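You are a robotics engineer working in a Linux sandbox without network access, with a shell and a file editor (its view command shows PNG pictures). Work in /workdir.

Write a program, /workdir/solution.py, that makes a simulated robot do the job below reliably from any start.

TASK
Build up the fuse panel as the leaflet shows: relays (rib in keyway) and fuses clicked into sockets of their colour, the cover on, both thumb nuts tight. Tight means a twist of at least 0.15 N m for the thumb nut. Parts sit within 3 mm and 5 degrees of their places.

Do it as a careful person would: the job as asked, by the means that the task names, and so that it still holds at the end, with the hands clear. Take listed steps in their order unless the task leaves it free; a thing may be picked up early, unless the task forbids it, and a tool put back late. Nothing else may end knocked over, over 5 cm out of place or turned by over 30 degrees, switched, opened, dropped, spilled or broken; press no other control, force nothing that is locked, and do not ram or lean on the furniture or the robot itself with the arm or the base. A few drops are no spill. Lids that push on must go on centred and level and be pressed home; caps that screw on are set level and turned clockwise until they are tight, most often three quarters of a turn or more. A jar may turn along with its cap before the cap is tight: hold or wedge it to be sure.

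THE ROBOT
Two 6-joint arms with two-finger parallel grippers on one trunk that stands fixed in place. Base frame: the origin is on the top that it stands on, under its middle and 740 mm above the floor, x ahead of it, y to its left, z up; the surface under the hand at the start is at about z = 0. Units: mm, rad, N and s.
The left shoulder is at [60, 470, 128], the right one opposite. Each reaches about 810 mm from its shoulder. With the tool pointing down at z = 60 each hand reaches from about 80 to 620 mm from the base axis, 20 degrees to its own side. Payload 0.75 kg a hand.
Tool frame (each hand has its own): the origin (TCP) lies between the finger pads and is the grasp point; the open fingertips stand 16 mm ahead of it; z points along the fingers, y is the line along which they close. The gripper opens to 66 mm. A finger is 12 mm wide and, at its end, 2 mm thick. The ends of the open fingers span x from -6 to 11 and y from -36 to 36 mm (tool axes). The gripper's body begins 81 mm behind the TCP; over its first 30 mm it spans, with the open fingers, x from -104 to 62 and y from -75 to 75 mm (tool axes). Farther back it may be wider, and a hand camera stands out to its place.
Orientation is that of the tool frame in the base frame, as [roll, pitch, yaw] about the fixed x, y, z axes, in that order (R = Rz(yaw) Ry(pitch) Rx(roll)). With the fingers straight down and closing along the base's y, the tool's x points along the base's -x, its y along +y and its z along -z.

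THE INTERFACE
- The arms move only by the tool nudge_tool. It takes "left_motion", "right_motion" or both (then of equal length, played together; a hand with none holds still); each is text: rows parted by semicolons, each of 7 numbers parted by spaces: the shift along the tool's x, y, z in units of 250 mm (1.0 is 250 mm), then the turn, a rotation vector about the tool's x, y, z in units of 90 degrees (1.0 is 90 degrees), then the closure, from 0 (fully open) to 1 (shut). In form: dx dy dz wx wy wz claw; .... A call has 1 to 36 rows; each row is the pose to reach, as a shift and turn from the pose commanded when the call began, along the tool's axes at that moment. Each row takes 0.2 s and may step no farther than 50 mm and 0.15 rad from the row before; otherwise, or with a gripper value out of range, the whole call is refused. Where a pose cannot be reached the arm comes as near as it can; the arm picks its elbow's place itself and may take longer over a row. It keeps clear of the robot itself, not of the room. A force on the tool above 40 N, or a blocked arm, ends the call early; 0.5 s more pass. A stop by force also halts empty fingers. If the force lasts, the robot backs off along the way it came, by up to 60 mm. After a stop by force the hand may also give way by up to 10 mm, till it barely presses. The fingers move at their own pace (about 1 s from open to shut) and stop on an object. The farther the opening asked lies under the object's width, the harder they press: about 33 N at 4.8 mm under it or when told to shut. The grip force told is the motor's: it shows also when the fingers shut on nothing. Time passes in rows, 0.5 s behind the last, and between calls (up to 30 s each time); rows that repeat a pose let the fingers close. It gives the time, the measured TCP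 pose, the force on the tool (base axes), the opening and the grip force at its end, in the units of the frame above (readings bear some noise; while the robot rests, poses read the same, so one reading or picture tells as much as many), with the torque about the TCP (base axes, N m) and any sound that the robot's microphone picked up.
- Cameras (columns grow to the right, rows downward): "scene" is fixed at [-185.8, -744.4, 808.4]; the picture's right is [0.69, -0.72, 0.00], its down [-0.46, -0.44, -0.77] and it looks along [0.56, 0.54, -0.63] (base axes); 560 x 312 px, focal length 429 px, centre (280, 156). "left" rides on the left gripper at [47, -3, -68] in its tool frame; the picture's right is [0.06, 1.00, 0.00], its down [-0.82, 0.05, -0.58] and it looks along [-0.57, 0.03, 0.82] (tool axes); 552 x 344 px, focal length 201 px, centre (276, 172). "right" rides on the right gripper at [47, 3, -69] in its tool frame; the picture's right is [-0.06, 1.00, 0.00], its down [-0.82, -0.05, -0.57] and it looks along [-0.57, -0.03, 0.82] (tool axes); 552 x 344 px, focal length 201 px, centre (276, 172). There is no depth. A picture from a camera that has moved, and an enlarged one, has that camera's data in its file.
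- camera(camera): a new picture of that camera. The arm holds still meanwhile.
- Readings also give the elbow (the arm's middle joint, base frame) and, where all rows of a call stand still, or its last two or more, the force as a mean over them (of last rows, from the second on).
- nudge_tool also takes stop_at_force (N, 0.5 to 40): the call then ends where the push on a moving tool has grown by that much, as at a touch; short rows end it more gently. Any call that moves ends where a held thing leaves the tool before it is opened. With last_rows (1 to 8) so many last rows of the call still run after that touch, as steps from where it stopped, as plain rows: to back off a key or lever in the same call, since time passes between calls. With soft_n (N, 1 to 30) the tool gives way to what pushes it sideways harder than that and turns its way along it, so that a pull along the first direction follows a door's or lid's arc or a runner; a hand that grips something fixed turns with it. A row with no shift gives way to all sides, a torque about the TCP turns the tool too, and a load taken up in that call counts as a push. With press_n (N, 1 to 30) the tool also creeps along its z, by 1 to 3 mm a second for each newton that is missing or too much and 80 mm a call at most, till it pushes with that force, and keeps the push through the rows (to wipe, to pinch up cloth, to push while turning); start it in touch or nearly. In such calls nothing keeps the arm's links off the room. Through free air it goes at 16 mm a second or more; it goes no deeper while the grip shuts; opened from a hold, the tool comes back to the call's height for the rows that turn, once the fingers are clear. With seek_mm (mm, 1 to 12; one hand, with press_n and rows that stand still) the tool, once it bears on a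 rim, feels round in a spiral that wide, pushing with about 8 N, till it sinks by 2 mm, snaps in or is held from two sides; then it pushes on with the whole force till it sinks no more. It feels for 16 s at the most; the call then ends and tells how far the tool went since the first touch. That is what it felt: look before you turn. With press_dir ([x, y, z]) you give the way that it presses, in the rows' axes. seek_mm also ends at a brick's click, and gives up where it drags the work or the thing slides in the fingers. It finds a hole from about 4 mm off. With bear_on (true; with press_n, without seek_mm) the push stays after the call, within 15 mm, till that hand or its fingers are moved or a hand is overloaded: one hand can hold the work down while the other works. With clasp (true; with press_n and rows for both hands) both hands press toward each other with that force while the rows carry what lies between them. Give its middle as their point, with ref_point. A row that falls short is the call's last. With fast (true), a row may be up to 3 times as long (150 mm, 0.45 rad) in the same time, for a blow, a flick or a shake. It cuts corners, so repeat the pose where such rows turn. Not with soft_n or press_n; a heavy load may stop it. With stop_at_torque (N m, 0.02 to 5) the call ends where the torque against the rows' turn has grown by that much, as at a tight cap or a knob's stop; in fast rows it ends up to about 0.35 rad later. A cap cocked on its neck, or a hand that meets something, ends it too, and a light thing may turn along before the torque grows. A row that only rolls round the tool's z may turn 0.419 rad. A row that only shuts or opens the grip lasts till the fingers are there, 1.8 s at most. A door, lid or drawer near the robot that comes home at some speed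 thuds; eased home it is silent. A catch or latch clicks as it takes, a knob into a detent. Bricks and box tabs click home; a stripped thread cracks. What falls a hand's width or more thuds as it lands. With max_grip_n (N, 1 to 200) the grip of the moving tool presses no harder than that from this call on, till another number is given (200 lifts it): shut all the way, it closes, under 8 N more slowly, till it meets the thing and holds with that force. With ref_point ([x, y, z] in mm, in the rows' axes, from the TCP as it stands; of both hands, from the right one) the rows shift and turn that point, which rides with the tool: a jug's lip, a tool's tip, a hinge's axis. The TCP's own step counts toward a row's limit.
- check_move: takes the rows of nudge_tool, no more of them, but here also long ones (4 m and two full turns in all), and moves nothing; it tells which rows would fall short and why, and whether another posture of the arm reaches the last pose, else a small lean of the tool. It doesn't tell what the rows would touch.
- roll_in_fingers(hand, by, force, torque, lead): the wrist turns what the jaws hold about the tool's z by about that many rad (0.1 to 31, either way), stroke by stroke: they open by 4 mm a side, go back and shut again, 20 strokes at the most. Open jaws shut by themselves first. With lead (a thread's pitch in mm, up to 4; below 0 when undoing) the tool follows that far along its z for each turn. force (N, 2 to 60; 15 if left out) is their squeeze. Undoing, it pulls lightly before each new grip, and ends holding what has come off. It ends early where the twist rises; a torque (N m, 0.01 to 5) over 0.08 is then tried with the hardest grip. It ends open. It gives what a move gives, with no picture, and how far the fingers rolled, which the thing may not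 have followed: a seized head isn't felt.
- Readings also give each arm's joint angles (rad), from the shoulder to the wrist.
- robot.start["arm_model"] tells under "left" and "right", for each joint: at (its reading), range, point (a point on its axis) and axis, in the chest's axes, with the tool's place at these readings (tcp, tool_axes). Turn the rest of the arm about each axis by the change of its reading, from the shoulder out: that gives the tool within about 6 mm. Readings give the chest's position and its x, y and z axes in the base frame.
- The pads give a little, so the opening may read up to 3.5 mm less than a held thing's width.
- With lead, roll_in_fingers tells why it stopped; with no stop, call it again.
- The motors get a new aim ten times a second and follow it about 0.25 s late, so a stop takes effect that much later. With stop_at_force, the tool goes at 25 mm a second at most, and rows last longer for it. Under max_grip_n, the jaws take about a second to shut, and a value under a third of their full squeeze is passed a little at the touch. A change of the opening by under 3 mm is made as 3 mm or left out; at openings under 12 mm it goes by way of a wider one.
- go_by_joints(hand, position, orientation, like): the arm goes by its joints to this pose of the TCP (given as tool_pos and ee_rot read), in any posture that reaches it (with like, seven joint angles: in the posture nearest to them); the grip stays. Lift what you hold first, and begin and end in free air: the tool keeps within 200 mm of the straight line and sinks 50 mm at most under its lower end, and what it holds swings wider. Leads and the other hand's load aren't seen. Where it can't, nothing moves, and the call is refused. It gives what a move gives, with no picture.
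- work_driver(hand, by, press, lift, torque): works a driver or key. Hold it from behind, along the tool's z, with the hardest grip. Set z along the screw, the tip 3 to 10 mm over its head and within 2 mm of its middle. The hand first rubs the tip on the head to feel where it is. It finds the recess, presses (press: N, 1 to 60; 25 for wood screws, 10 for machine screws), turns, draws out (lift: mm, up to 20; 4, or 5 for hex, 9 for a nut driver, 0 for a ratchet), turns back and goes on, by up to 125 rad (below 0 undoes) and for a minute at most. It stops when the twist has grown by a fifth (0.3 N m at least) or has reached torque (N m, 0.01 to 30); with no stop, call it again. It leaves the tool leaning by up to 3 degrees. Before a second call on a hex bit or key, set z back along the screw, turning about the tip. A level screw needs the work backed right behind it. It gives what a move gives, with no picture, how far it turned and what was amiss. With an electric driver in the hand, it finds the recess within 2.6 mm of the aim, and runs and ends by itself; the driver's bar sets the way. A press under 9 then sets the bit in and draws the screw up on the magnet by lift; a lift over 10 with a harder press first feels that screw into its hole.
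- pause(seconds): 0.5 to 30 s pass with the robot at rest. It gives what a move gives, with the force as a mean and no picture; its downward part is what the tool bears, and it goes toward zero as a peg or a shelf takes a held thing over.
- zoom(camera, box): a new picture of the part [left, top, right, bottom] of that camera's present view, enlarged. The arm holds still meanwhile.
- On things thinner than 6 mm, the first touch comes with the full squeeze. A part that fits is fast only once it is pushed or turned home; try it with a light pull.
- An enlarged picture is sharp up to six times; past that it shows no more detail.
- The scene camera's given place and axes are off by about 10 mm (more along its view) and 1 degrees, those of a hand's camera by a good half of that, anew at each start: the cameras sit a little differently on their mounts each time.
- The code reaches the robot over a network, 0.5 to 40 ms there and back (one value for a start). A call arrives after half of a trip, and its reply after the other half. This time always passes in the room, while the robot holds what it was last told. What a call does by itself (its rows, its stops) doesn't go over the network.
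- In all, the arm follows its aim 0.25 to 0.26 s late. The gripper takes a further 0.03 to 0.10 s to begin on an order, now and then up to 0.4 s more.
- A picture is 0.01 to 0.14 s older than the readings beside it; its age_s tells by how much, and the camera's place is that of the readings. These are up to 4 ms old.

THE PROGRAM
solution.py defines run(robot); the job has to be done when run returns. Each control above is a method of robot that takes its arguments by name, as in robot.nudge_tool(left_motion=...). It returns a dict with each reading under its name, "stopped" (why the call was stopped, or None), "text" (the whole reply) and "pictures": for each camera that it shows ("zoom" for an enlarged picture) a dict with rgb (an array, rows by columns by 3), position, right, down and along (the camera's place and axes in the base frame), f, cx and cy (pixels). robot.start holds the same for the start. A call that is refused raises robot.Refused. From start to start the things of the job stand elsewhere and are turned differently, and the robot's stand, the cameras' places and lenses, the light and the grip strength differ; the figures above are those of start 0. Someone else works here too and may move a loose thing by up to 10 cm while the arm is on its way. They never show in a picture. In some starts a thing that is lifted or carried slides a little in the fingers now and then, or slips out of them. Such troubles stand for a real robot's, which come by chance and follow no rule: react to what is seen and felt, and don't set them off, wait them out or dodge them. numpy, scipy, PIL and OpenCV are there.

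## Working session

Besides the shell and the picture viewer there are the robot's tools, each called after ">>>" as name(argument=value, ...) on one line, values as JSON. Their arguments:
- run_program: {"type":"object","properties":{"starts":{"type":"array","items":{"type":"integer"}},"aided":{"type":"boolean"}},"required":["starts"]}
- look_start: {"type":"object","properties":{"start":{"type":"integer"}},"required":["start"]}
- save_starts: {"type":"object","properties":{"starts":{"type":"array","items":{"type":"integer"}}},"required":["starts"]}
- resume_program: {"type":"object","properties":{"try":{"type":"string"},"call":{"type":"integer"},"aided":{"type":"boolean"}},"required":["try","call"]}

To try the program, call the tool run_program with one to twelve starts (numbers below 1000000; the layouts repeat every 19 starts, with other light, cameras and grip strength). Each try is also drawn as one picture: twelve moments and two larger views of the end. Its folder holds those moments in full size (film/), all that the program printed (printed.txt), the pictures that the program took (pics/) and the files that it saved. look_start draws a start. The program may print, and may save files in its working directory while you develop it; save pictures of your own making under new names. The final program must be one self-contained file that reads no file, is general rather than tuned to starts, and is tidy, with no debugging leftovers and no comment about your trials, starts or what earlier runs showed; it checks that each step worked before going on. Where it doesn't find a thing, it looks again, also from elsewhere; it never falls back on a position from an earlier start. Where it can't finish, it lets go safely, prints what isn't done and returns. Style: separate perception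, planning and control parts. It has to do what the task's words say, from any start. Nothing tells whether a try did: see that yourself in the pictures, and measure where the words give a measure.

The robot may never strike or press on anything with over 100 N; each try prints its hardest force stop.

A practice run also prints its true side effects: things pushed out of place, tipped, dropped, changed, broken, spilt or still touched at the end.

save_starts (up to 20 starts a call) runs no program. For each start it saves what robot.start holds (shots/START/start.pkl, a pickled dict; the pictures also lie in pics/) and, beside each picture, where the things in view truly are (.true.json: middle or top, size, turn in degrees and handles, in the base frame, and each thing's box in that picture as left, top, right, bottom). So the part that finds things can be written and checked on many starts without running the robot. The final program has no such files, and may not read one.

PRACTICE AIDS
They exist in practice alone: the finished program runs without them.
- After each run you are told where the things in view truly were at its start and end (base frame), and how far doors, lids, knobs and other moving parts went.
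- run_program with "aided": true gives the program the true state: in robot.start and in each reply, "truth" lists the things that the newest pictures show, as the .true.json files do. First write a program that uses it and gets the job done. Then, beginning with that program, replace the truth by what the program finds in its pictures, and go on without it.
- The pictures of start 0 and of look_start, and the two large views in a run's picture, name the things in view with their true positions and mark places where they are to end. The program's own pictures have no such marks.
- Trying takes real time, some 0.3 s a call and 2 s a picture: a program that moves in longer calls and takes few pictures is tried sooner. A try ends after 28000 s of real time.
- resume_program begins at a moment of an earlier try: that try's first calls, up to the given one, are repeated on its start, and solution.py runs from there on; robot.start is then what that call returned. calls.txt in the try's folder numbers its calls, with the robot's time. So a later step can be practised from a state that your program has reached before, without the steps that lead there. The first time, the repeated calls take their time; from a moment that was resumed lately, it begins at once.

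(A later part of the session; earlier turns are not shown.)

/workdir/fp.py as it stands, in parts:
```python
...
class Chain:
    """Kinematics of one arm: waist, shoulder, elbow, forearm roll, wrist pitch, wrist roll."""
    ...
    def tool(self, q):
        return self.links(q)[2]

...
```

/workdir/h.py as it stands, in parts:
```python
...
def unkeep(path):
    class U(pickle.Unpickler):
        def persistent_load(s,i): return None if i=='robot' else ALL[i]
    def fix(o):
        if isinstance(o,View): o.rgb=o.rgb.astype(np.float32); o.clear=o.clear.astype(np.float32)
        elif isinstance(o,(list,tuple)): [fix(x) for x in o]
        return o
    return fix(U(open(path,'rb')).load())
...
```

```bash
cd /workdir; sed -n 1,60p runs/037_start72/log.txt | cut -c1-200; grep -A200 "take dark thumb" runs/037_start91/log.txt | cut -c1-170 | head -75; python3 - <<'E'
from h import *
S=unkeep('runs/037_start72/sends.pkl')
for n,side,aim,q,F,T,off in S:
    if 160<=n<=200: 
        c=Chain(np.array([60,470*(1 if side=='left' else -1),128.]))
        print(n,side,c.tool(q+off)[:3,3].round(1),F,T)
E
```

```text
0 == get_bearings sim 0 wall 0
172   update 41.2s ['blf 0.92 [ 39 238   4]', 'yef 0.92 [299 110   5]', 'yef 0.91 [158  33   5]', 'orf 0.91 [438 162   5]', 'orf 0.91 [71 33  5]', 'blf 0.91 [181 -88   5]', 'yef 0.90 [442 100   5]', '
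172 == advance sim 196 wall 149
178   update 1.9s ['yef 0.90 [300 110   5]', 'grf 0.79 [248 144  32]'] missing []
178 == advance sim 234 wall 164
178  take green fuse [248. 144.  32.] left cost 5.3 open 43 tilt 47 -> green fuse in row 2, place 6 from the right
178   support [213. 156.  38.] [ 0.23  0.39 -0.89]
182   hover 0.68 dz -0.0 [ 0.9  0.2 -0. ] [ 0.   0.  -0.8]
184    settle x1 [ 0.3 -0.1 -0.8] F [-2.3  2.6  0.3]
186    settle x1 [-0.   0.   0.2] F [ 1.2 -0.4  0.7]
187    shut 27.8
188    shut 0.0
192    press 20 z 33.1 moved [-0.3 -1.7  0. ] F [ 3.7 15.5 19.4] w 0.0
193    rise left 20 True [-0.8  0.5  2.4] F [  1.1  -2.9 -20.6] 27.8
194 == park sim 283 wall 207
197   width 28.1
199    STOP nudge_tool stopped in row 22 (left hand): the held thing left the tool; the commanded pose is now the measured one
199   TROUBLE the green fuse slipped from the fingers [287.71 153.38 105.42]
200 == advance sim 299 wall 220
205   update 1.5s ['orf 0.84 [221 125   4]', 'yef 0.77 [299 109   5]'] missing []
205 == advance sim 304 wall 224
209   update 1.5s ['grf 0.92 [118 182   5]', 'orf 0.84 [221 125   4]', 'blf 0.68 [ 38 238   5]'] missing []
209 == advance sim 309 wall 228
209  take green fuse [118. 182.   5.] left cost 0.8 open 43 tilt 20 -> [430.  20.   4.]
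213   hover 0.93 dz 0.1 [-0.1 -0.1  0.4] [-0.2 -0.   0.1]
215    settle x1 [ 0.1 -0.5  0.1] F [ 0.  -0.9 -1.3]
217    settle x1 [ 0.7  0.1 -0.5] F [ 1.1 -3.5 -1.1]
218    shut 27.8
219   width 27.8
225    settle x3 [ 0.5 -0.3  0. ] F [-1.1  0.6 -1.9]
228 == advance sim 339 wall 251
228  take green fuse [430.  20.   4.] left cost 0.8 open 43 tilt 49 -> green fuse in row 2, place 6 from the right
232   hover 0.73 dz -1.9 [1.9 2.  1.3] [-0.5 -0.1 -0.1]
233    settle x0 [-0.1  0.   0.5] F [ 0.3 -0.8  1.2]
235    settle x1 [-0.3  0.5 -0.1] F [-4.5  3.8  4.3]
236    shut 27.8
237   width 27.8
245   hand 0.84 [-0.5 -0.2 -1.2] [0.  0.6 0. ]
246   labels 118 0.84 [-0.5 -0.2  0.2] [-0. -0. -0.]
255    settle x8 [ 0.4 -0.6  0.8] F [-0.9  1.2  1. ]
257    press 9 z 68.5 moved [ 0.   0.1 -1.4] F [ 1.2 -0.8  5.6] w 27.8
258    press 16 z 67.1 moved [ 0.1 -0.2 -3.4] F [ 1.  -3.2 10.9] w 27.8
259    press 0 z 63.7 moved [0.2 0.1 0.5] F [ 0.9  0.2 -0.2] w 27.8
259   push_in True [ 0.2 -0.2  5.6] [-0.5  0.4  0.1] z0 58.5
261   FITTED green fuse in row 2, place 6 from the right False
261 == advance sim 377 wall 275
262    shut 0.0
266    settle x1 [-0.  -0.4 -0.6] F [ 1.4 -3.6  0.5]
268    press 12 z 76.7 moved [ 0.6 -0.7 -0.4] F [-0.5 -0.7 11.4] w 0.0
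269    press 21 z 76.3 moved [-0.4 -0.2 -1.4] F [ 2.  -3.3 20.2] w 0.0
270    press 28 z 74.8 moved [-0.1 -0.7 -0.6] F [ 1.5 -3.  26.9] w 0.0
271    heard snap nudge_tool
271    press 33 z 74.2 moved [-1.  -0.  -3.8] F [ 2.7 -4.8 27.2] w 0.0
272    press 0 z 70.4 moved [0.2 0.3 0.6] F [ 1.5 -1.1  2. ] w 0.0
272   click True left lean 0.0 off [-0.7  0.2 -6.5]
273 == advance sim 394 wall 284
280   update 0.2s ['dac 0.65 [ 466 -451   47]'] missing []
280 == advance sim 406 wall 290
280  take dark cover [ 466. -451.   47.] right cost 0.3 open 28 tilt 0 -> cover
284   hover 0.79 dz -0.0 [-0.6  0.3 -0. ] [ 0.   0.  -3.2]
268  take dark thumb nut [ 365. -217.   10.] right cost 0.3 open 38 tilt 0 -> right thumb nut
272   hover 0.73 dz -0.0 [ 0.3  0.6 -0. ] [-0.1 -0.   1.3]
274    settle x1 [ 0.4 -0.3 -0.9] F [ 3.2  2.5 -0.1]
276    settle x1 [0.1 0.2 0.5] F [-0.4 -0.4  1.9]
277    shut 22.5
278   width 22.5
287   hand 0.69 [ 0.4 -0.9  1. ] [-0.9 -0.2  0. ]
288   labels 57 0.81 [ 0.6  0.3 -0.1] [ 0. -0.  0.]
292    settle x3 [-0.2  0.2 -0.2] F [-1.1 -0.7  0.7]
294    STOP nudge_tool stopped in row 3 (right hand): it sank and bears again, or is held from two sides; the commanded pose is now the measured one
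295    seek moved [-0.7 -0.5 -3.5]
297    roll 1.0 [ 277.5 -170.9   94.9] q5 -1.467 lag 0.01 [-0.01, 0.02, 0.05] F [-0.5  0.1 10.5] 22.3
299    roll 4.1 [ 276.6 -169.3   93.9] q5 2.634 lag 0.01 [-0.11, 0.13, 0.04] F [1.3 3.1 2.9] 22.3
300    press 14 z 93.9 moved [-0.2  0.1 -0. ] F [ -2.   -2.  -14.7] w 22.3
301    press 0 z 93.9 moved [ 0.3 -0.2  0. ] F [ 0.8 -0.3 -4.8] w 22.3
301   start_thread True [-0.1 -0.6 -4.2] [-0.3 -1.4 67.8] z0 98.1
304    roll -5.2 [ 277.  -168.9   94.3] q5 -2.544 lag -0.005 [-0.08, 0.04, -0.01] F [-0.3  0.1  1. ] 38.2
307    settle x3 [-0.3  0.1  0. ] F [1.7 2.1 0.5]
308    shut 22.9
310    roll 5.1 [ 276.7 -170.7   90.6] q5 2.54 lag 0.014 [-0.06, -0.1, 0.05] F [1.  1.4 1.7] 22.9
313    roll -5.1 [ 276.6 -170.5   90.7] q5 -2.542 lag -0.004 [0.04, -0.05, 0.03] F [ 0.1 -0.2 -1.7] 37.8
315    settle x2 [0.8 0.2 0.1] F [ 1.4  2.2 -0.6]
316    shut 23.1
318    roll 5.1 [ 276.5 -169.9   92. ] q5 2.535 lag 0.01 [-0.03, 0.05, 0.01] F [ 1.4  1.5 -0.6] 23.1
321    roll -5.1 [ 277.1 -170.1   92.2] q5 -2.535 lag -0.006 [-0.05, 0.05, -0.01] F [ 0.7  0.5 -0.8] 38.2
322    settle x1 [ 0.3  0.5 -0.3] F [1.5 2.4 0.1]
323    shut 22.9
325    roll 5.1 [ 276.8 -170.1   91.4] q5 2.542 lag 0.006 [-0.06, 0.13, 0.04] F [ 1.4  2.3 -0.5] 22.7
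328    roll -5.1 [ 277.  -170.    91.8] q5 -2.547 lag -0.004 [-0.02, 0.06, 0.03] F [ 0.5  0.3 -0.3] 37.8
330    settle x2 [ 0.   0.3 -0.7] F [ 0.9  2.2 -0.5]
331    shut 22.9
333    roll 5.1 [ 276.7 -170.6   90.3] q5 2.543 lag 0.006 [-0.01, 0.19, 0.04] F [0.9 1.2 1.6] 22.9
336    roll -5.1 [ 276.7 -170.5   90.3] q5 -2.538 lag -0.008 [-0.02, 0.02, 0.02] F [-0.4 -0.4 -0.4] 37.8
339    settle x3 [0.4 0.8 0.4] F [ 1.9  2.9 -0.3]
340    shut 23.1
342    roll 5.1 [ 276.6 -170.1   91.9] q5 2.538 lag 0.012 [-0.03, 0.08, 0.04] F [0.9 1.4 0.2] 23.1
345    roll -5.1 [ 276.9 -170.7   92. ] q5 -2.536 lag -0.009 [0.06, 0.0, -0.01] F [ 0.6 -0.8 -0.9] 38.2
345    settle x0 [ 0.1 -0.  -0.5] F [ 0.6 -0.8 -0.9]
346    shut 23.1
348    roll 5.1 [ 276.8 -169.9   91.4] q5 2.547 lag 0.008 [-0.11, 0.15, 0.01] F [0.7 0.1 1.7] 23.1
351    roll -5.1 [ 277.  -169.6   91.5] q5 -2.54 lag -0.005 [0.06, -0.07, 0.01] F [-0.4 -0.5 -1.2] 38.0
353    settle x2 [-0.5  0.2 -0.6] F [ 0.5  0.2 -0.7]
354    shut 22.7
356    STOP nudge_tool stopped in row 10 (right hand): the torque grew by the amount asked; the commanded pose is now the measured one
356    roll 5.1 [ 276.4 -171.1   91.8] q5 -0.366 lag 0.0 [-0.07, 0.04, -0.13] F [-0.3  0.9  0.3] 22.7
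358    shut 22.3
362   withstands True 6 turned 0.027 lag 0.033 [0.07, 0.0, 0.29] 22.3
364   FITTED right thumb nut True
364 == advance sim 488 wall 348
368   update 1.0s ['blf 0.91 [182 -89   4]', 'dat 0.88 [ 135 -150   10]'] missing []
368 == advance sim 492 wall 351
368  take dark thumb nut [ 135. -150.   10.] right cost -1.3 open 38 tilt 20 -> [130. 120.  10.]
372   hover 0.63 dz -0.0 [-0.5  0.8 -0. ] [0.1 0.  5.2]
373    settle x0 [0.2 0.5 0.8] F [-0.6  0.4  1.5]
374    settle x0 [0.3 0.2 0.3] F [1.  0.  1.9]
375    shut 22.7
376   width 22.7
379    settle x0 [-0.2 -0.8  0.8] F [-0.6  0.4  1.3]
382 == advance sim 514 wall 366
382  take dark thumb nut [130. 120.  10.] left cost 0.3 open 38 tilt 0 -> left thumb nut
388   hover 0.69 dz 0.0 [ 0.4 -1.8  0. ] [-0.  -0.1 -0.7]
389    settle x0 [-0.2 -0.3  0.4] F [-0.3 -0.4  1.8]
391    settle x1 [-0.4 -0.3  0.3] F [ 0.  -0.5  2.4]
392    shut 22.7
393   width 22.7
401   hand 0.63 [ 0.  -0.6  0.3] [-1.9  0.   0. ]
402   labels 41 0.66 [ 0.   0.  -0.1] [-0. -0. -0.]
405    settle x2 [-0.4  0.3  0. ] F [ 2.1 -4.7  0.9]
408    seek moved [-0.4  1.6 -4. ]
410    roll 1.0 [272.2  78.1  94.2] q5 -1.653 lag 0.006 [0.02, 0.11, 0.02] F [ 1.  -1.5  6.5] 22.5
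412    roll 4.1 [271.9  78.1  92.8] q5 2.443 lag 0.01 [-0.04, 0.05, 0.03] F [ 0.  -0.9  5.1] 22.3
413    press 14 z 92.8 moved [0.3 0.2 0.2] F [ -1.3   2.1 -15.9] w 22.3
414    press 0 z 93.0 moved [-0.2 -0.1 -0.1] F [-1.   0.6  1. ] w 22.3
414   start_thread True [ 0.4 -0.7 -6. ] [ 0.2 -2.2 67.7] z0 98.8
417    roll -5.0 [272.   77.6  93.3] q5 -2.545 lag -0.008 [-0.04, -0.06, -0.01] F [ 0.8  0.8 -1.3] 38.2
164 right [ 378.7 -414.4  239.2] [-0.4 -0.4  1.5] [ 0.01  0.09 -0.01]
169 right [ 364.7 -471.8  304.7] [-2.7 -0.5 -3.2] [-0.05 -0.05  0.01]
174 right [ 272.5 -522.9  332.7] [ 1.2 -0.4  2.7] [0.04 0.09 0.02]
176 left [266.8 115.7 127.1] [-0.7  3.1 -1.2] [0.09 0.04 0.01]
180 left [262.6 145.2  86.8] [ 0.3 -0.6  1.8] [ 0.03  0.14 -0.01]
181 left [262.5 145.5  85.6] [-0.2  0.3  1.8] [ 0.02  0.1  -0.02]
183 left [264.3 144.3  58.1] [ 0.  -0.9  1.5] [0.01 0.08 0.  ]
184 left [263.6 144.2  56.4] [-2.3  2.6  0.3] [-0.04 -0.07  0.05]
185 left [264.  143.6  44.4] [-0.3 -0.5  2. ] [ 0.01  0.05 -0.02]
186 left [263.2 144.3  43.2] [ 1.2 -0.4  0.7] [ 0.    0.08 -0.03]
187 left [263.3 144.   43. ] [ 1.8 -0.9  4.7] [ 0.04  0.05 -0.07]
188 right [ 271.8 -523.1  331.5] [ 0.  -0.6 -1. ] [-0.08 -0.05  0.  ]
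190 right [212.7 155.9  81.1] [ 0.1 -0.2  0.9] [-0.06  0.07  0.02]
191 right [212.5 155.3  33. ] [-0.9 -2.8  6.7] [-0.13  0.07 -0.01]
192 right [212.2 153.6  33. ] [ 3.7 15.5 19.4] [ 0.21 -0.14  0.  ]
193 left [262.5 144.5  45.4] [  1.1  -2.9 -20.6] [-0.29 -0.34  0.17]
194 right [210.7 152.5  69. ] [ 1.3  2.1 -3.2] [ 0.11 -0.05  0.01]
196 right [ 270.4 -525.3  336.5] [ 1.6 -0.9  2.5] [0.03 0.06 0.  ]
197 left [262.6 145.3  78. ] [ 1.3 -0.4 -6.7] [-0.25 -0.07  0.  ]
200 left [286.8 154.2 144.4] [ 1.7  0.1 -3. ] [-0.08 -0.1  -0.07]
```

```bash
cd /workdir; ls; wc -l src/*.py; df -h . | tail -1; cat cfg.py | head -30
```

```text
__pycache__
build.py
cfg.py
conv.py
dev.py
devlog.py
ed.py
ev.py
exp1.py
exp2.py
exp3.py
exp4.py
exp5.py
explib.py
fp.py
grid.py
h.py
hf.py
hooks.py
kin.py
old
pics
pv.py
rect.py
runs
sh.py
shots
solution.py
src
start0
t1.py
t10.py
t11.py
t12.py
t13.py
t14.py
t15.py
t16.py
t17.py
t18.py
t19.py
t2.py
t20.py
t21.py
t22.py
t23.py
t24.py
t25.py
t26.py
t27.py
t28.py
t3.py
t4.py
t5.py
t6.py
t6b.py
t7.py
t8.py
t9.py
tmp
vis0.py
x1.py
x2.py
   123 src/1_geometry.py
   215 src/2_shapes.py
   350 src/3_control.py
   722 src/4_perception.py
   127 src/5_scene.py
   143 src/6_planning.py
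   258 src/7_moves.py
   450 src/8_job.py
  2388 total
/dev/vda        252G   25G   57G  31% /
import json,sys
json.dump({'state':sys.argv[1],'do':sys.argv[2]},open('/workdir/tmp/cfg.json','w'))
```

```bash
cd /workdir; cat src/8_job.py
```

```text
# ======================================================================================
# The job
# ======================================================================================

SURVEY_TARGETS = np.array([(110, 20), (330, 60), (550, 130), (590, 400), (340, 480), (330, 270), (120, 250),
                           (110, -200), (330, -200), (520, -170), (560, -480), (330, -480)])
MOST_ACTIONS, MOST_TROUBLES = 220, 45
TIGHT = 0.28


class Job:
    def __init__(self, robot):
        self.robot = robot
        self.arms = [Arm(robot, "left"), Arm(robot, "right")]
        self.calibration = Calibration(self.arms)
        self.scene = Scene()
        self.busy = None
        self.actions = self.troubles = 0
        self.doubts = []

    # ---- getting about

    def other(self, arm):
        return self.arms[1 - self.arms.index(arm)]

    def obstacles(self, arm, without=()):
        """What the arm has to keep clear of, once the other one is parked."""
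        other = self.other(arm)
        return Obstacles(self.scene.boxes(without) + arm_boxes(other.chain, other.home if other is self.busy else other.q, other.width))

    def travel(self, arm, q):
        """Take the arm to joint angles by a free route; the other arm is parked first."""
        if self.busy is not arm:
            if self.busy is not None:
                self.park(self.busy)
            self.busy = arm
        for _ in range(3):
            path = route(arm.chain, arm.q, q, self.obstacles(arm), arm.hand)
            if path is None:
                raise Trouble("no free way for the arm")
            arm.resync()
            if arm.follow(path):
                return
        raise Trouble("the arm was held up")

    def hover(self, arm, tool):
        self.travel(arm, arm.chain.joints(shifted(tool, HOVER * Z)))

    def park(self, arm):
        self.busy = arm
        self.travel(arm, arm.home)
        self.busy = None

    def look_from(self, arm, postures, clearance=25):
        """Go to the first of the postures that is clear; False if there is none."""
        obstacles, hand = self.obstacles(arm), arm.hand
        for q in postures:
            if room(arm.chain, q, obstacles, hand) >= clearance:
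                self.travel(arm, q)
                arm.wait()
                return True
        return False

    # ---- calibration

    def read_fingertips(self, arm):
        view = arm.view(apply(arm.pose, fingertip_outline(arm.width)[0]), 14, hide_fingers=False)
        fit = fit_fingertips(view)
        if fit.share > 0.8:
            self.calibration.add(arm, view, fit, of_panel=False)
        return fit.share > 0.8

    def read_labels(self, arm):
        """Fit the panel in the arm's present view and feed the calibration; False if it does not show."""
        if self.scene.panel is None:
            view = arm.view()
            guess = search_panel(view, frame(p=view.on_level(view.size * [0.5, 0.2], PANEL_HEIGHT)), 200, deg(np.arange(-24, 25, 4)))
        else:
            view = arm.view(apply(self.scene.panel, LABEL_OUTLINE[0]), 15)
            guess = search_panel(view, self.scene.panel, 60, deg(np.arange(-9, 10, 3)))
        if guess is None:
            return False
        fit = fit_labels([view], guess, (4, 3, 1.5, 1, 0.6))
        if fit.matched < 160 or fit.share < 0.5:
            return False
        self.calibration.add(arm, view, fit)
        self.scene.panel = self.calibration.panel
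        return True

    def find_panel(self):
        for x, y in ((260, -20), (260, -170), (260, 130), (160, -20), (360, -20)):
            for arm in reversed(self.arms):
                postures = viewpoints(arm, [x, y, PANEL_HEIGHT], (270, 230), -arm.sign * deg([0, 40]))
                if self.look_from(arm, postures) and self.read_labels(arm):
                    return
        raise Trouble("the panel was not found")

    def calibrate(self):
        for arm in reversed(self.arms):
            self.park(arm)
        self.find_panel()
        for arm in reversed(self.arms):
            labels, fingertips = 0, 0
            for q in calibration_postures(arm, self.scene.panel, self.obstacles(arm)):
                labels += self.look_from(arm, [q]) and self.read_labels(arm)
                if labels > 3 and fingertips < 2:
                    fingertips += self.read_fingertips(arm)
            if labels < 5:
                raise Trouble(f"the {arm.side} camera could not be calibrated")

    # ---- looking for things

    def survey(self):
        """Look the whole table over; the places looked at differ a little each time."""
        views, stray = [], np.random.default_rng(self.actions).uniform(-50, 50, 2) * (self.scene.table is not None)
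        for arm in self.arms:
            for x, y in SURVEY_TARGETS + stray:
                if (y > self.scene.panel[1, 3]) == (arm.sign > 0):
                    if self.look_from(arm, viewpoints(arm, [x, y, 0], (380, 320, 260), deg([0, 20, -20, 180]))):
                        views += arm.panorama()
        self.scene.survey(views)

    def get_bearings(self):
        self.calibrate()
        self.survey()

    def look_at(self, point, distances, headings):
        """Bring a camera over a point, if possible that of the nearer arm; returns the arm."""
        for arm in sorted(self.arms, key=lambda arm: norm(arm.chain.shoulder - point) - 120 * (arm is self.busy)):
            if self.look_from(arm, viewpoints(arm, point, distances, headings)):
                if arm.width < 20:
                    arm.grip(45)
                return arm
        raise Trouble("there is no place to look from")

    def inspect(self, point):
        """Take a close look at the things near a point, and look around if one of them has gone."""
        scene, point = self.scene, np.r_[point[:2], 10.0]
        missing = scene.missing(scene.things).total()
        arm = self.look_at(point, (190, 230, 160, 280), deg(np.arange(0, 360, 60) + 23 * self.troubles))
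        scene.update([arm.view(point, 75)], close=True)
        if scene.missing(scene.things).total() > missing:
            self.troubles += 0.5
            self.look_around(point)
        for thing in scene.things:
            thing.checked |= norm(thing.place[:2] - point[:2]) < 25

    def look_around(self, point):
        """Look for missing things in the wider surroundings of a point."""
        for heading in deg([0, 180, 90]):
            arm = self.look_at(np.r_[point[:2], 0], (350, 300, 260), heading + deg([0, 25, -25, 50, -50]))
            self.scene.update(arm.panorama())
            if not self.scene.missing(self.scene.things):
                return

    def clear_up(self, point):
        """Find out what has changed around a point."""
        self.inspect(point)
        if self.scene.missing(self.scene.things):
            self.look_around(point)

    # ---- handling loose things

    def planner(self, thing, *gone):
        return MovePlanner(thing, {arm: self.obstacles(arm, (thing, *gone)) for arm in self.arms}, self.scene)

    def approach(self, arm, thing, tool, opening):
        """Hover over a tool pose (in the thing's frame) and measure the thing anew; returns the pose to go to."""
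        self.hover(arm, thing.pose @ tool)
        arm.grip(opening)
        again = find_again(arm.view(thing.place, thing.kind.radius + 20), thing)
        if again is None:
            self.scene.failed_tools.append(thing.pose @ tool)
            self.scene.things.remove(thing)
            raise Trouble(f"the {thing} does not lie as expected", thing.place)
        turned, thing.pose = gap(again.pose, thing.pose)[1] > 1, again.pose
        if turned:
            raise Trouble(f"the rib of the {thing} is on another side")
        return thing.pose @ tool

    def take(self, move):
        thing, arm = move.thing, move.arm
        tool = self.approach(arm, thing, move.hold.tool, move.opening)
        above = shifted(tool, (thing.top - apply(tool, TIP)[2] + 6) * Z)
        arm.line(above)
        arm.settle(above, 1.2, 3)
        arm.line(tool, 10)
        if arm.settle(tool) < 3.0:
            arm.grip(0)
        if not -3.5 < arm.width - move.hold.width < 1.5:
            self.scene.failed_tools.append(tool)
            arm.grip(move.opening)
            raise Trouble(f"the fingers missed the {thing}", thing.place)
        self.scene.things.remove(thing)
        arm.load = Thing(thing.kind, thing.colour, inv(move.hold.tool))
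        if move.support is not None:
            self.draw_out(arm, move.support)
        arm.line(shifted(tool, HOVER * Z))

    def draw_out(self, arm, support):
        """Draw the load up out of a rack, in which it may sit tight, while the other hand holds the rack down."""
        helper = self.busy = self.other(arm)
        try:
            helper.grip(0)
            self.hover(helper, support)
            helper.line(shifted(support, -4 * Z), 8)
            helper.press(helper.pose, -20 * Z)
            arm.rise(20, 2.0)
            helper.rise(HOVER)
        finally:
            self.attempt(self.park, helper)
            self.busy = arm

    def lay(self, arm, pose):
        """Lay the load down at a pose."""
        load, tool = arm.load, pose @ inv(arm.load.pose)
        self.hover(arm, tool)
        arm.line(shifted(tool, 7 * Z))
        arm.settle(shifted(tool, 6 * Z), 1.5, 3)
        if not arm.touching:
            arm.line(shifted(tool, 0.8 * Z), 8)
        arm.grip(arm.width + 12)
        load.pose, load.checked = pose, True
        self.scene.things.append(load)
        arm.line(shifted(tool, HOVER * Z))

    def put_away(self, arm):
        """Lay the load down on any free patch of the table, much as it is held."""
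        pose = free_place(arm, self.obstacles(arm), self.scene)
        self.lay(arm, pose)
        self.scene.things[-1].checked = False

    def slide(self, thing, arm, tool, shift):
        """Drag a thing along the table with the shut fingertips on its top."""
        tool = self.approach(arm, thing, inv(thing.pose) @ tool, 30)
        arm.grip(0)
        arm.line(shifted(tool, 8 * Z))
        arm.settle(shifted(tool, 7 * Z), 1.0)
        arm.line(tool, 8)
        arm.press(arm.pose, -6 * Z)
        arm.drag(shift, -6 * Z)
        arm.relax()
        arm.rise(HOVER)
        thing.pose = shifted(thing.pose, shift)
        self.inspect(thing.place)

    def free(self, thing):
        """Work toward a thing that the fingers cannot get at: take a neighbour away, or slide the thing out."""
        self.troubles += 1
        for other in self.scene.neighbours(thing):
            if self.planner(thing, other).takes(carrying_holds(thing)):
                if not other.checked:
                    return self.inspect(other.place)
                if move := self.planner(other).into_the_open():
                    self.take(move)
                    return self.lay(move.arm, move.goal)
        way = self.planner(thing).drag()
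        if way is None:
            raise Trouble(f"the {thing} cannot be reached", thing.place)
        self.slide(thing, *way)

    # ---- fitting things to the panel

    def line_up(self, arm, seat):
        """Measure, over a seat, how the load sits in the fingers; returns the seat as this camera sees it."""
        load, scene = arm.load, self.scene
        corners = apply(inv(arm.mount @ twist(arm.mount_error)) @ load.pose, load.kind.body)
        box, views = arm.lens.box_around(corners, 14), []
        for by in ((-14, 6, HOVER), (7, -6, 34), (0, 0, 26)):
            arm.line(shifted(seat, by) @ inv(load.pose))
            views.append(arm.picture(box))
        grip = HandFit(views, load)
        if grip.share < 0.35:
            raise Trouble(f"the {load} does not show in the fingers")
        load.pose = grip.pose
        view = arm.view(seat[:3, 3], 75)
        hidden = [Thing(load.kind, load.colour, view.tool @ load.pose)] + scene.fitted()
        view = view.without([thing.hulls(1.5)[0] for thing in hidden])
        fit = fit_labels([view], scene.panel, (3, 2, 1, 0.6), np.diag([6, 6, 10] + [4e5] * 3))
        return fit.pose @ inv(scene.panel) @ seat if fit.matched > 25 and fit.share > 0.45 else seat

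    def offer(self, arm, seat, engage):
        """Bring the load over a seat and try a few times to engage it there. What cannot be lifted off again is engaged."""
        self.hover(arm, shifted(seat, 20 * Z * (arm.load.kind is COVER) - 18 * X) @ inv(arm.load.pose))
        for _ in range(3):
            if engage(Fitting(arm, self.line_up(arm, seat))) or not arm.rise(20, 4.0):
                return
            self.troubles += 0.5
        raise Trouble(f"the {arm.load} does not go into its place")

    def insert(self, move):
        arm, socket = move.arm, move.place
        arm.heard.clear()
        self.offer(arm, move.goal, Fitting.push_in)
        socket.filled, socket.fast, socket.presses = True, arm.clicked, 0
        arm.grip(move.hold.width + 4)
        arm.rise(30)

    def press_home(self, socket):
        """Press on the part in a socket with the shut fingertips till it clicks."""
        scene = self.scene
        top = apply(scene.panel, socket.middle + (socket.kind.size[2] / 2 + socket.started) * Z)
        ways = touches(top, {arm: self.obstacles(arm) for arm in self.arms}, 0.15)
        if not ways or socket.presses == 2:
            scene.count_as_loose(socket)
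            raise Trouble(f"the {socket} has to be put in again")
        _, arm, tool = min(ways, key=lambda way: way[0] + norm(way[1].chain.shoulder - top) / 60 + scene.distrust(way[2])
                           + 0.2 * abs(way[1].chain.joints(way[2]) - way[1].q).sum())
        socket.presses += 1
        arm.grip(0)
        self.travel(arm, arm.chain.joints(shifted(tool, 19 * Z)))
        depth = arm.click(tool)
        socket.fast, socket.filled = arm.clicked, arm.clicked or depth < arm.NOTHING_THERE
        arm.line(shifted(tool, 29 * Z))
        if not socket.filled:
            raise Trouble(f"the {socket} is not in its socket", top)
        if not socket.fast:
            scene.failed_tools.append(tool)
            raise Trouble(f"the {socket} did not click")

    def put_cover_on(self, move):
        self.offer(move.arm, move.goal, Fitting.lower_onto_studs)
        move.place.filled = move.place.fast = True
        move.arm.grip(move.hold.width + 20)
        move.arm.rise(HOVER)

    def screw_on(self, move):
        arm, grip = move.arm, move.arm.load.pose
        wound_back = lambda seat: abs(arm.chain.joints(seat @ inv(grip))[5] + arm.STROKE / 2)
        seat = min(move.place.seats(self.scene.panel), key=wound_back)
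        try:
            self.offer(arm, shifted(seat, move.place.started * Z), Fitting.start_thread)
        finally:
            move.place.filled = arm.load is None  # a nut that has left the fingers may sit on the stud
        move.place.filled = True
        self.run_down(arm, move.place)

    def run_down(self, arm, place):
        """With the fingers around a nut on its stud, turn it stroke by stroke until it is tight."""
        over = shifted(place.seats(self.scene.panel)[0], 3.5 * Z) @ FITTING_HOLDS[NUT][0].tool
        wound_back = np.r_[arm.chain.joints(over)[:5], -arm.STROKE / 2]
        for _ in range(14):
            arm.grip(38)
            arm.roll(wound_back[5] - arm.q[5], 0 * Z)
            arm.settle(arm.chain.tool(wound_back))
            arm.grip(0, 15)
            place.filled = arm.width > 15
            place.fast = place.filled and not arm.roll(arm.STROKE, -4 * Z, stop_at_torque=0.1) and arm.withstands(TIGHT)
            if place.fast or not place.filled:
                break
        arm.grip(38)
        arm.rise(HOVER)
        if not place.filled:
            raise Trouble(f"the {place} is not on its stud", over[:3, 3])
        if not place.fast:
            raise Trouble(f"the {place} is not tight yet")

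    def tighten(self, place):
        """Go back to a nut that sits loose on its stud, and turn it tight."""
        nut = Thing(NUT, place.colour, shifted(place.seats(self.scene.panel)[0], 3.5 * Z))
        move = cheapest(self.planner(nut).takes(FITTING_HOLDS[NUT]))
        if move is None:
            raise Trouble(f"the {place} cannot be reached")
        arm, tool = move.arm, nut.pose @ move.hold.tool
        self.hover(arm, tool)
        arm.grip(move.opening)
        arm.line(tool, 10)
        self.run_down(arm, place)

    # ---- what to do next

    def effort(self, thing, places):
        planner = self.planner(thing)
        move = planner.straight_in([place for place in places if place.suits(thing)])
        if move:
            return move.cost - thing.checked
        return 20 + min([take.cost for take in planner.takes(carrying_holds(thing))], default=20) - thing.checked

    def fetch(self, places):
        """Bring the handiest thing one move nearer to one of the places."""
        things = [thing for thing in self.scene.things if any(place.suits(thing) for place in places)]
        if not things:
            self.troubles += 6
            return self.survey()
        thing = min(things, key=lambda thing: self.effort(thing, places))
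        if not thing.checked:
            return self.inspect(thing.place)
        planner, places = self.planner(thing), [place for place in places if place.suits(thing)]
        move = planner.best_move(places)
        if move is None:
            return self.free(thing)
        self.take(move)
        if move.place is None:
            return self.lay(move.arm, move.goal)
        {COVER: self.put_cover_on, NUT: self.screw_on}.get(thing.kind, self.insert)(move)

    def advance(self, step):
        """Do the next thing toward a step of the leaflet."""
        loose = [place for place in step if place.filled and not place.fast]
        if self.busy and self.busy.load:
            self.put_away(self.busy)
        elif self.doubts:
            self.clear_up(self.doubts.pop())
        elif loose:
            (self.tighten if loose[0].kind is NUT else self.press_home)(loose[0])
        else:
            self.fetch([place for place in step if not place.filled])

    def attempt(self, action, *arguments):
        """Carry out an action; after a trouble, get the hand clear and note where things may have changed."""
        while True:
            try:
                return action(*arguments)
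            except Trouble as trouble:
                print(f"Trouble: {trouble}.")
                self.troubles += 1
                if trouble.place is not None:
                    self.doubts.append(trouble.place)
                if self.busy is None or action == self.busy.rise:
                    return
                action, arguments = self.busy.rise, [HOVER]

    def build(self):
        """Go through the leaflet's steps in their order, as far as possible."""
        for step in self.scene.steps:
            while not all(place.fast for place in step):
                if self.troubles > MOST_TROUBLES or self.actions > MOST_ACTIONS:
                    return
                self.actions += 1
                self.attempt(self.advance, step)

    def finish(self):
        """Let go, take the hands clear, and tell what is left to do."""
        if self.busy and self.busy.load:
            self.attempt(self.put_away, self.busy)
        if self.busy:
            self.attempt(self.park, self.busy)
        left = [str(place) for place in self.scene.places if not place.fast]
        print("Not done: " + "; ".join(left) + "." if left else "The fuse panel is built up.")


def run(robot):
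    job = Job(robot)
    while job.scene.table is None and job.troubles < 3:
        job.attempt(job.get_bearings)
    if job.scene.table is not None:
        job.build()
    job.finish()
```

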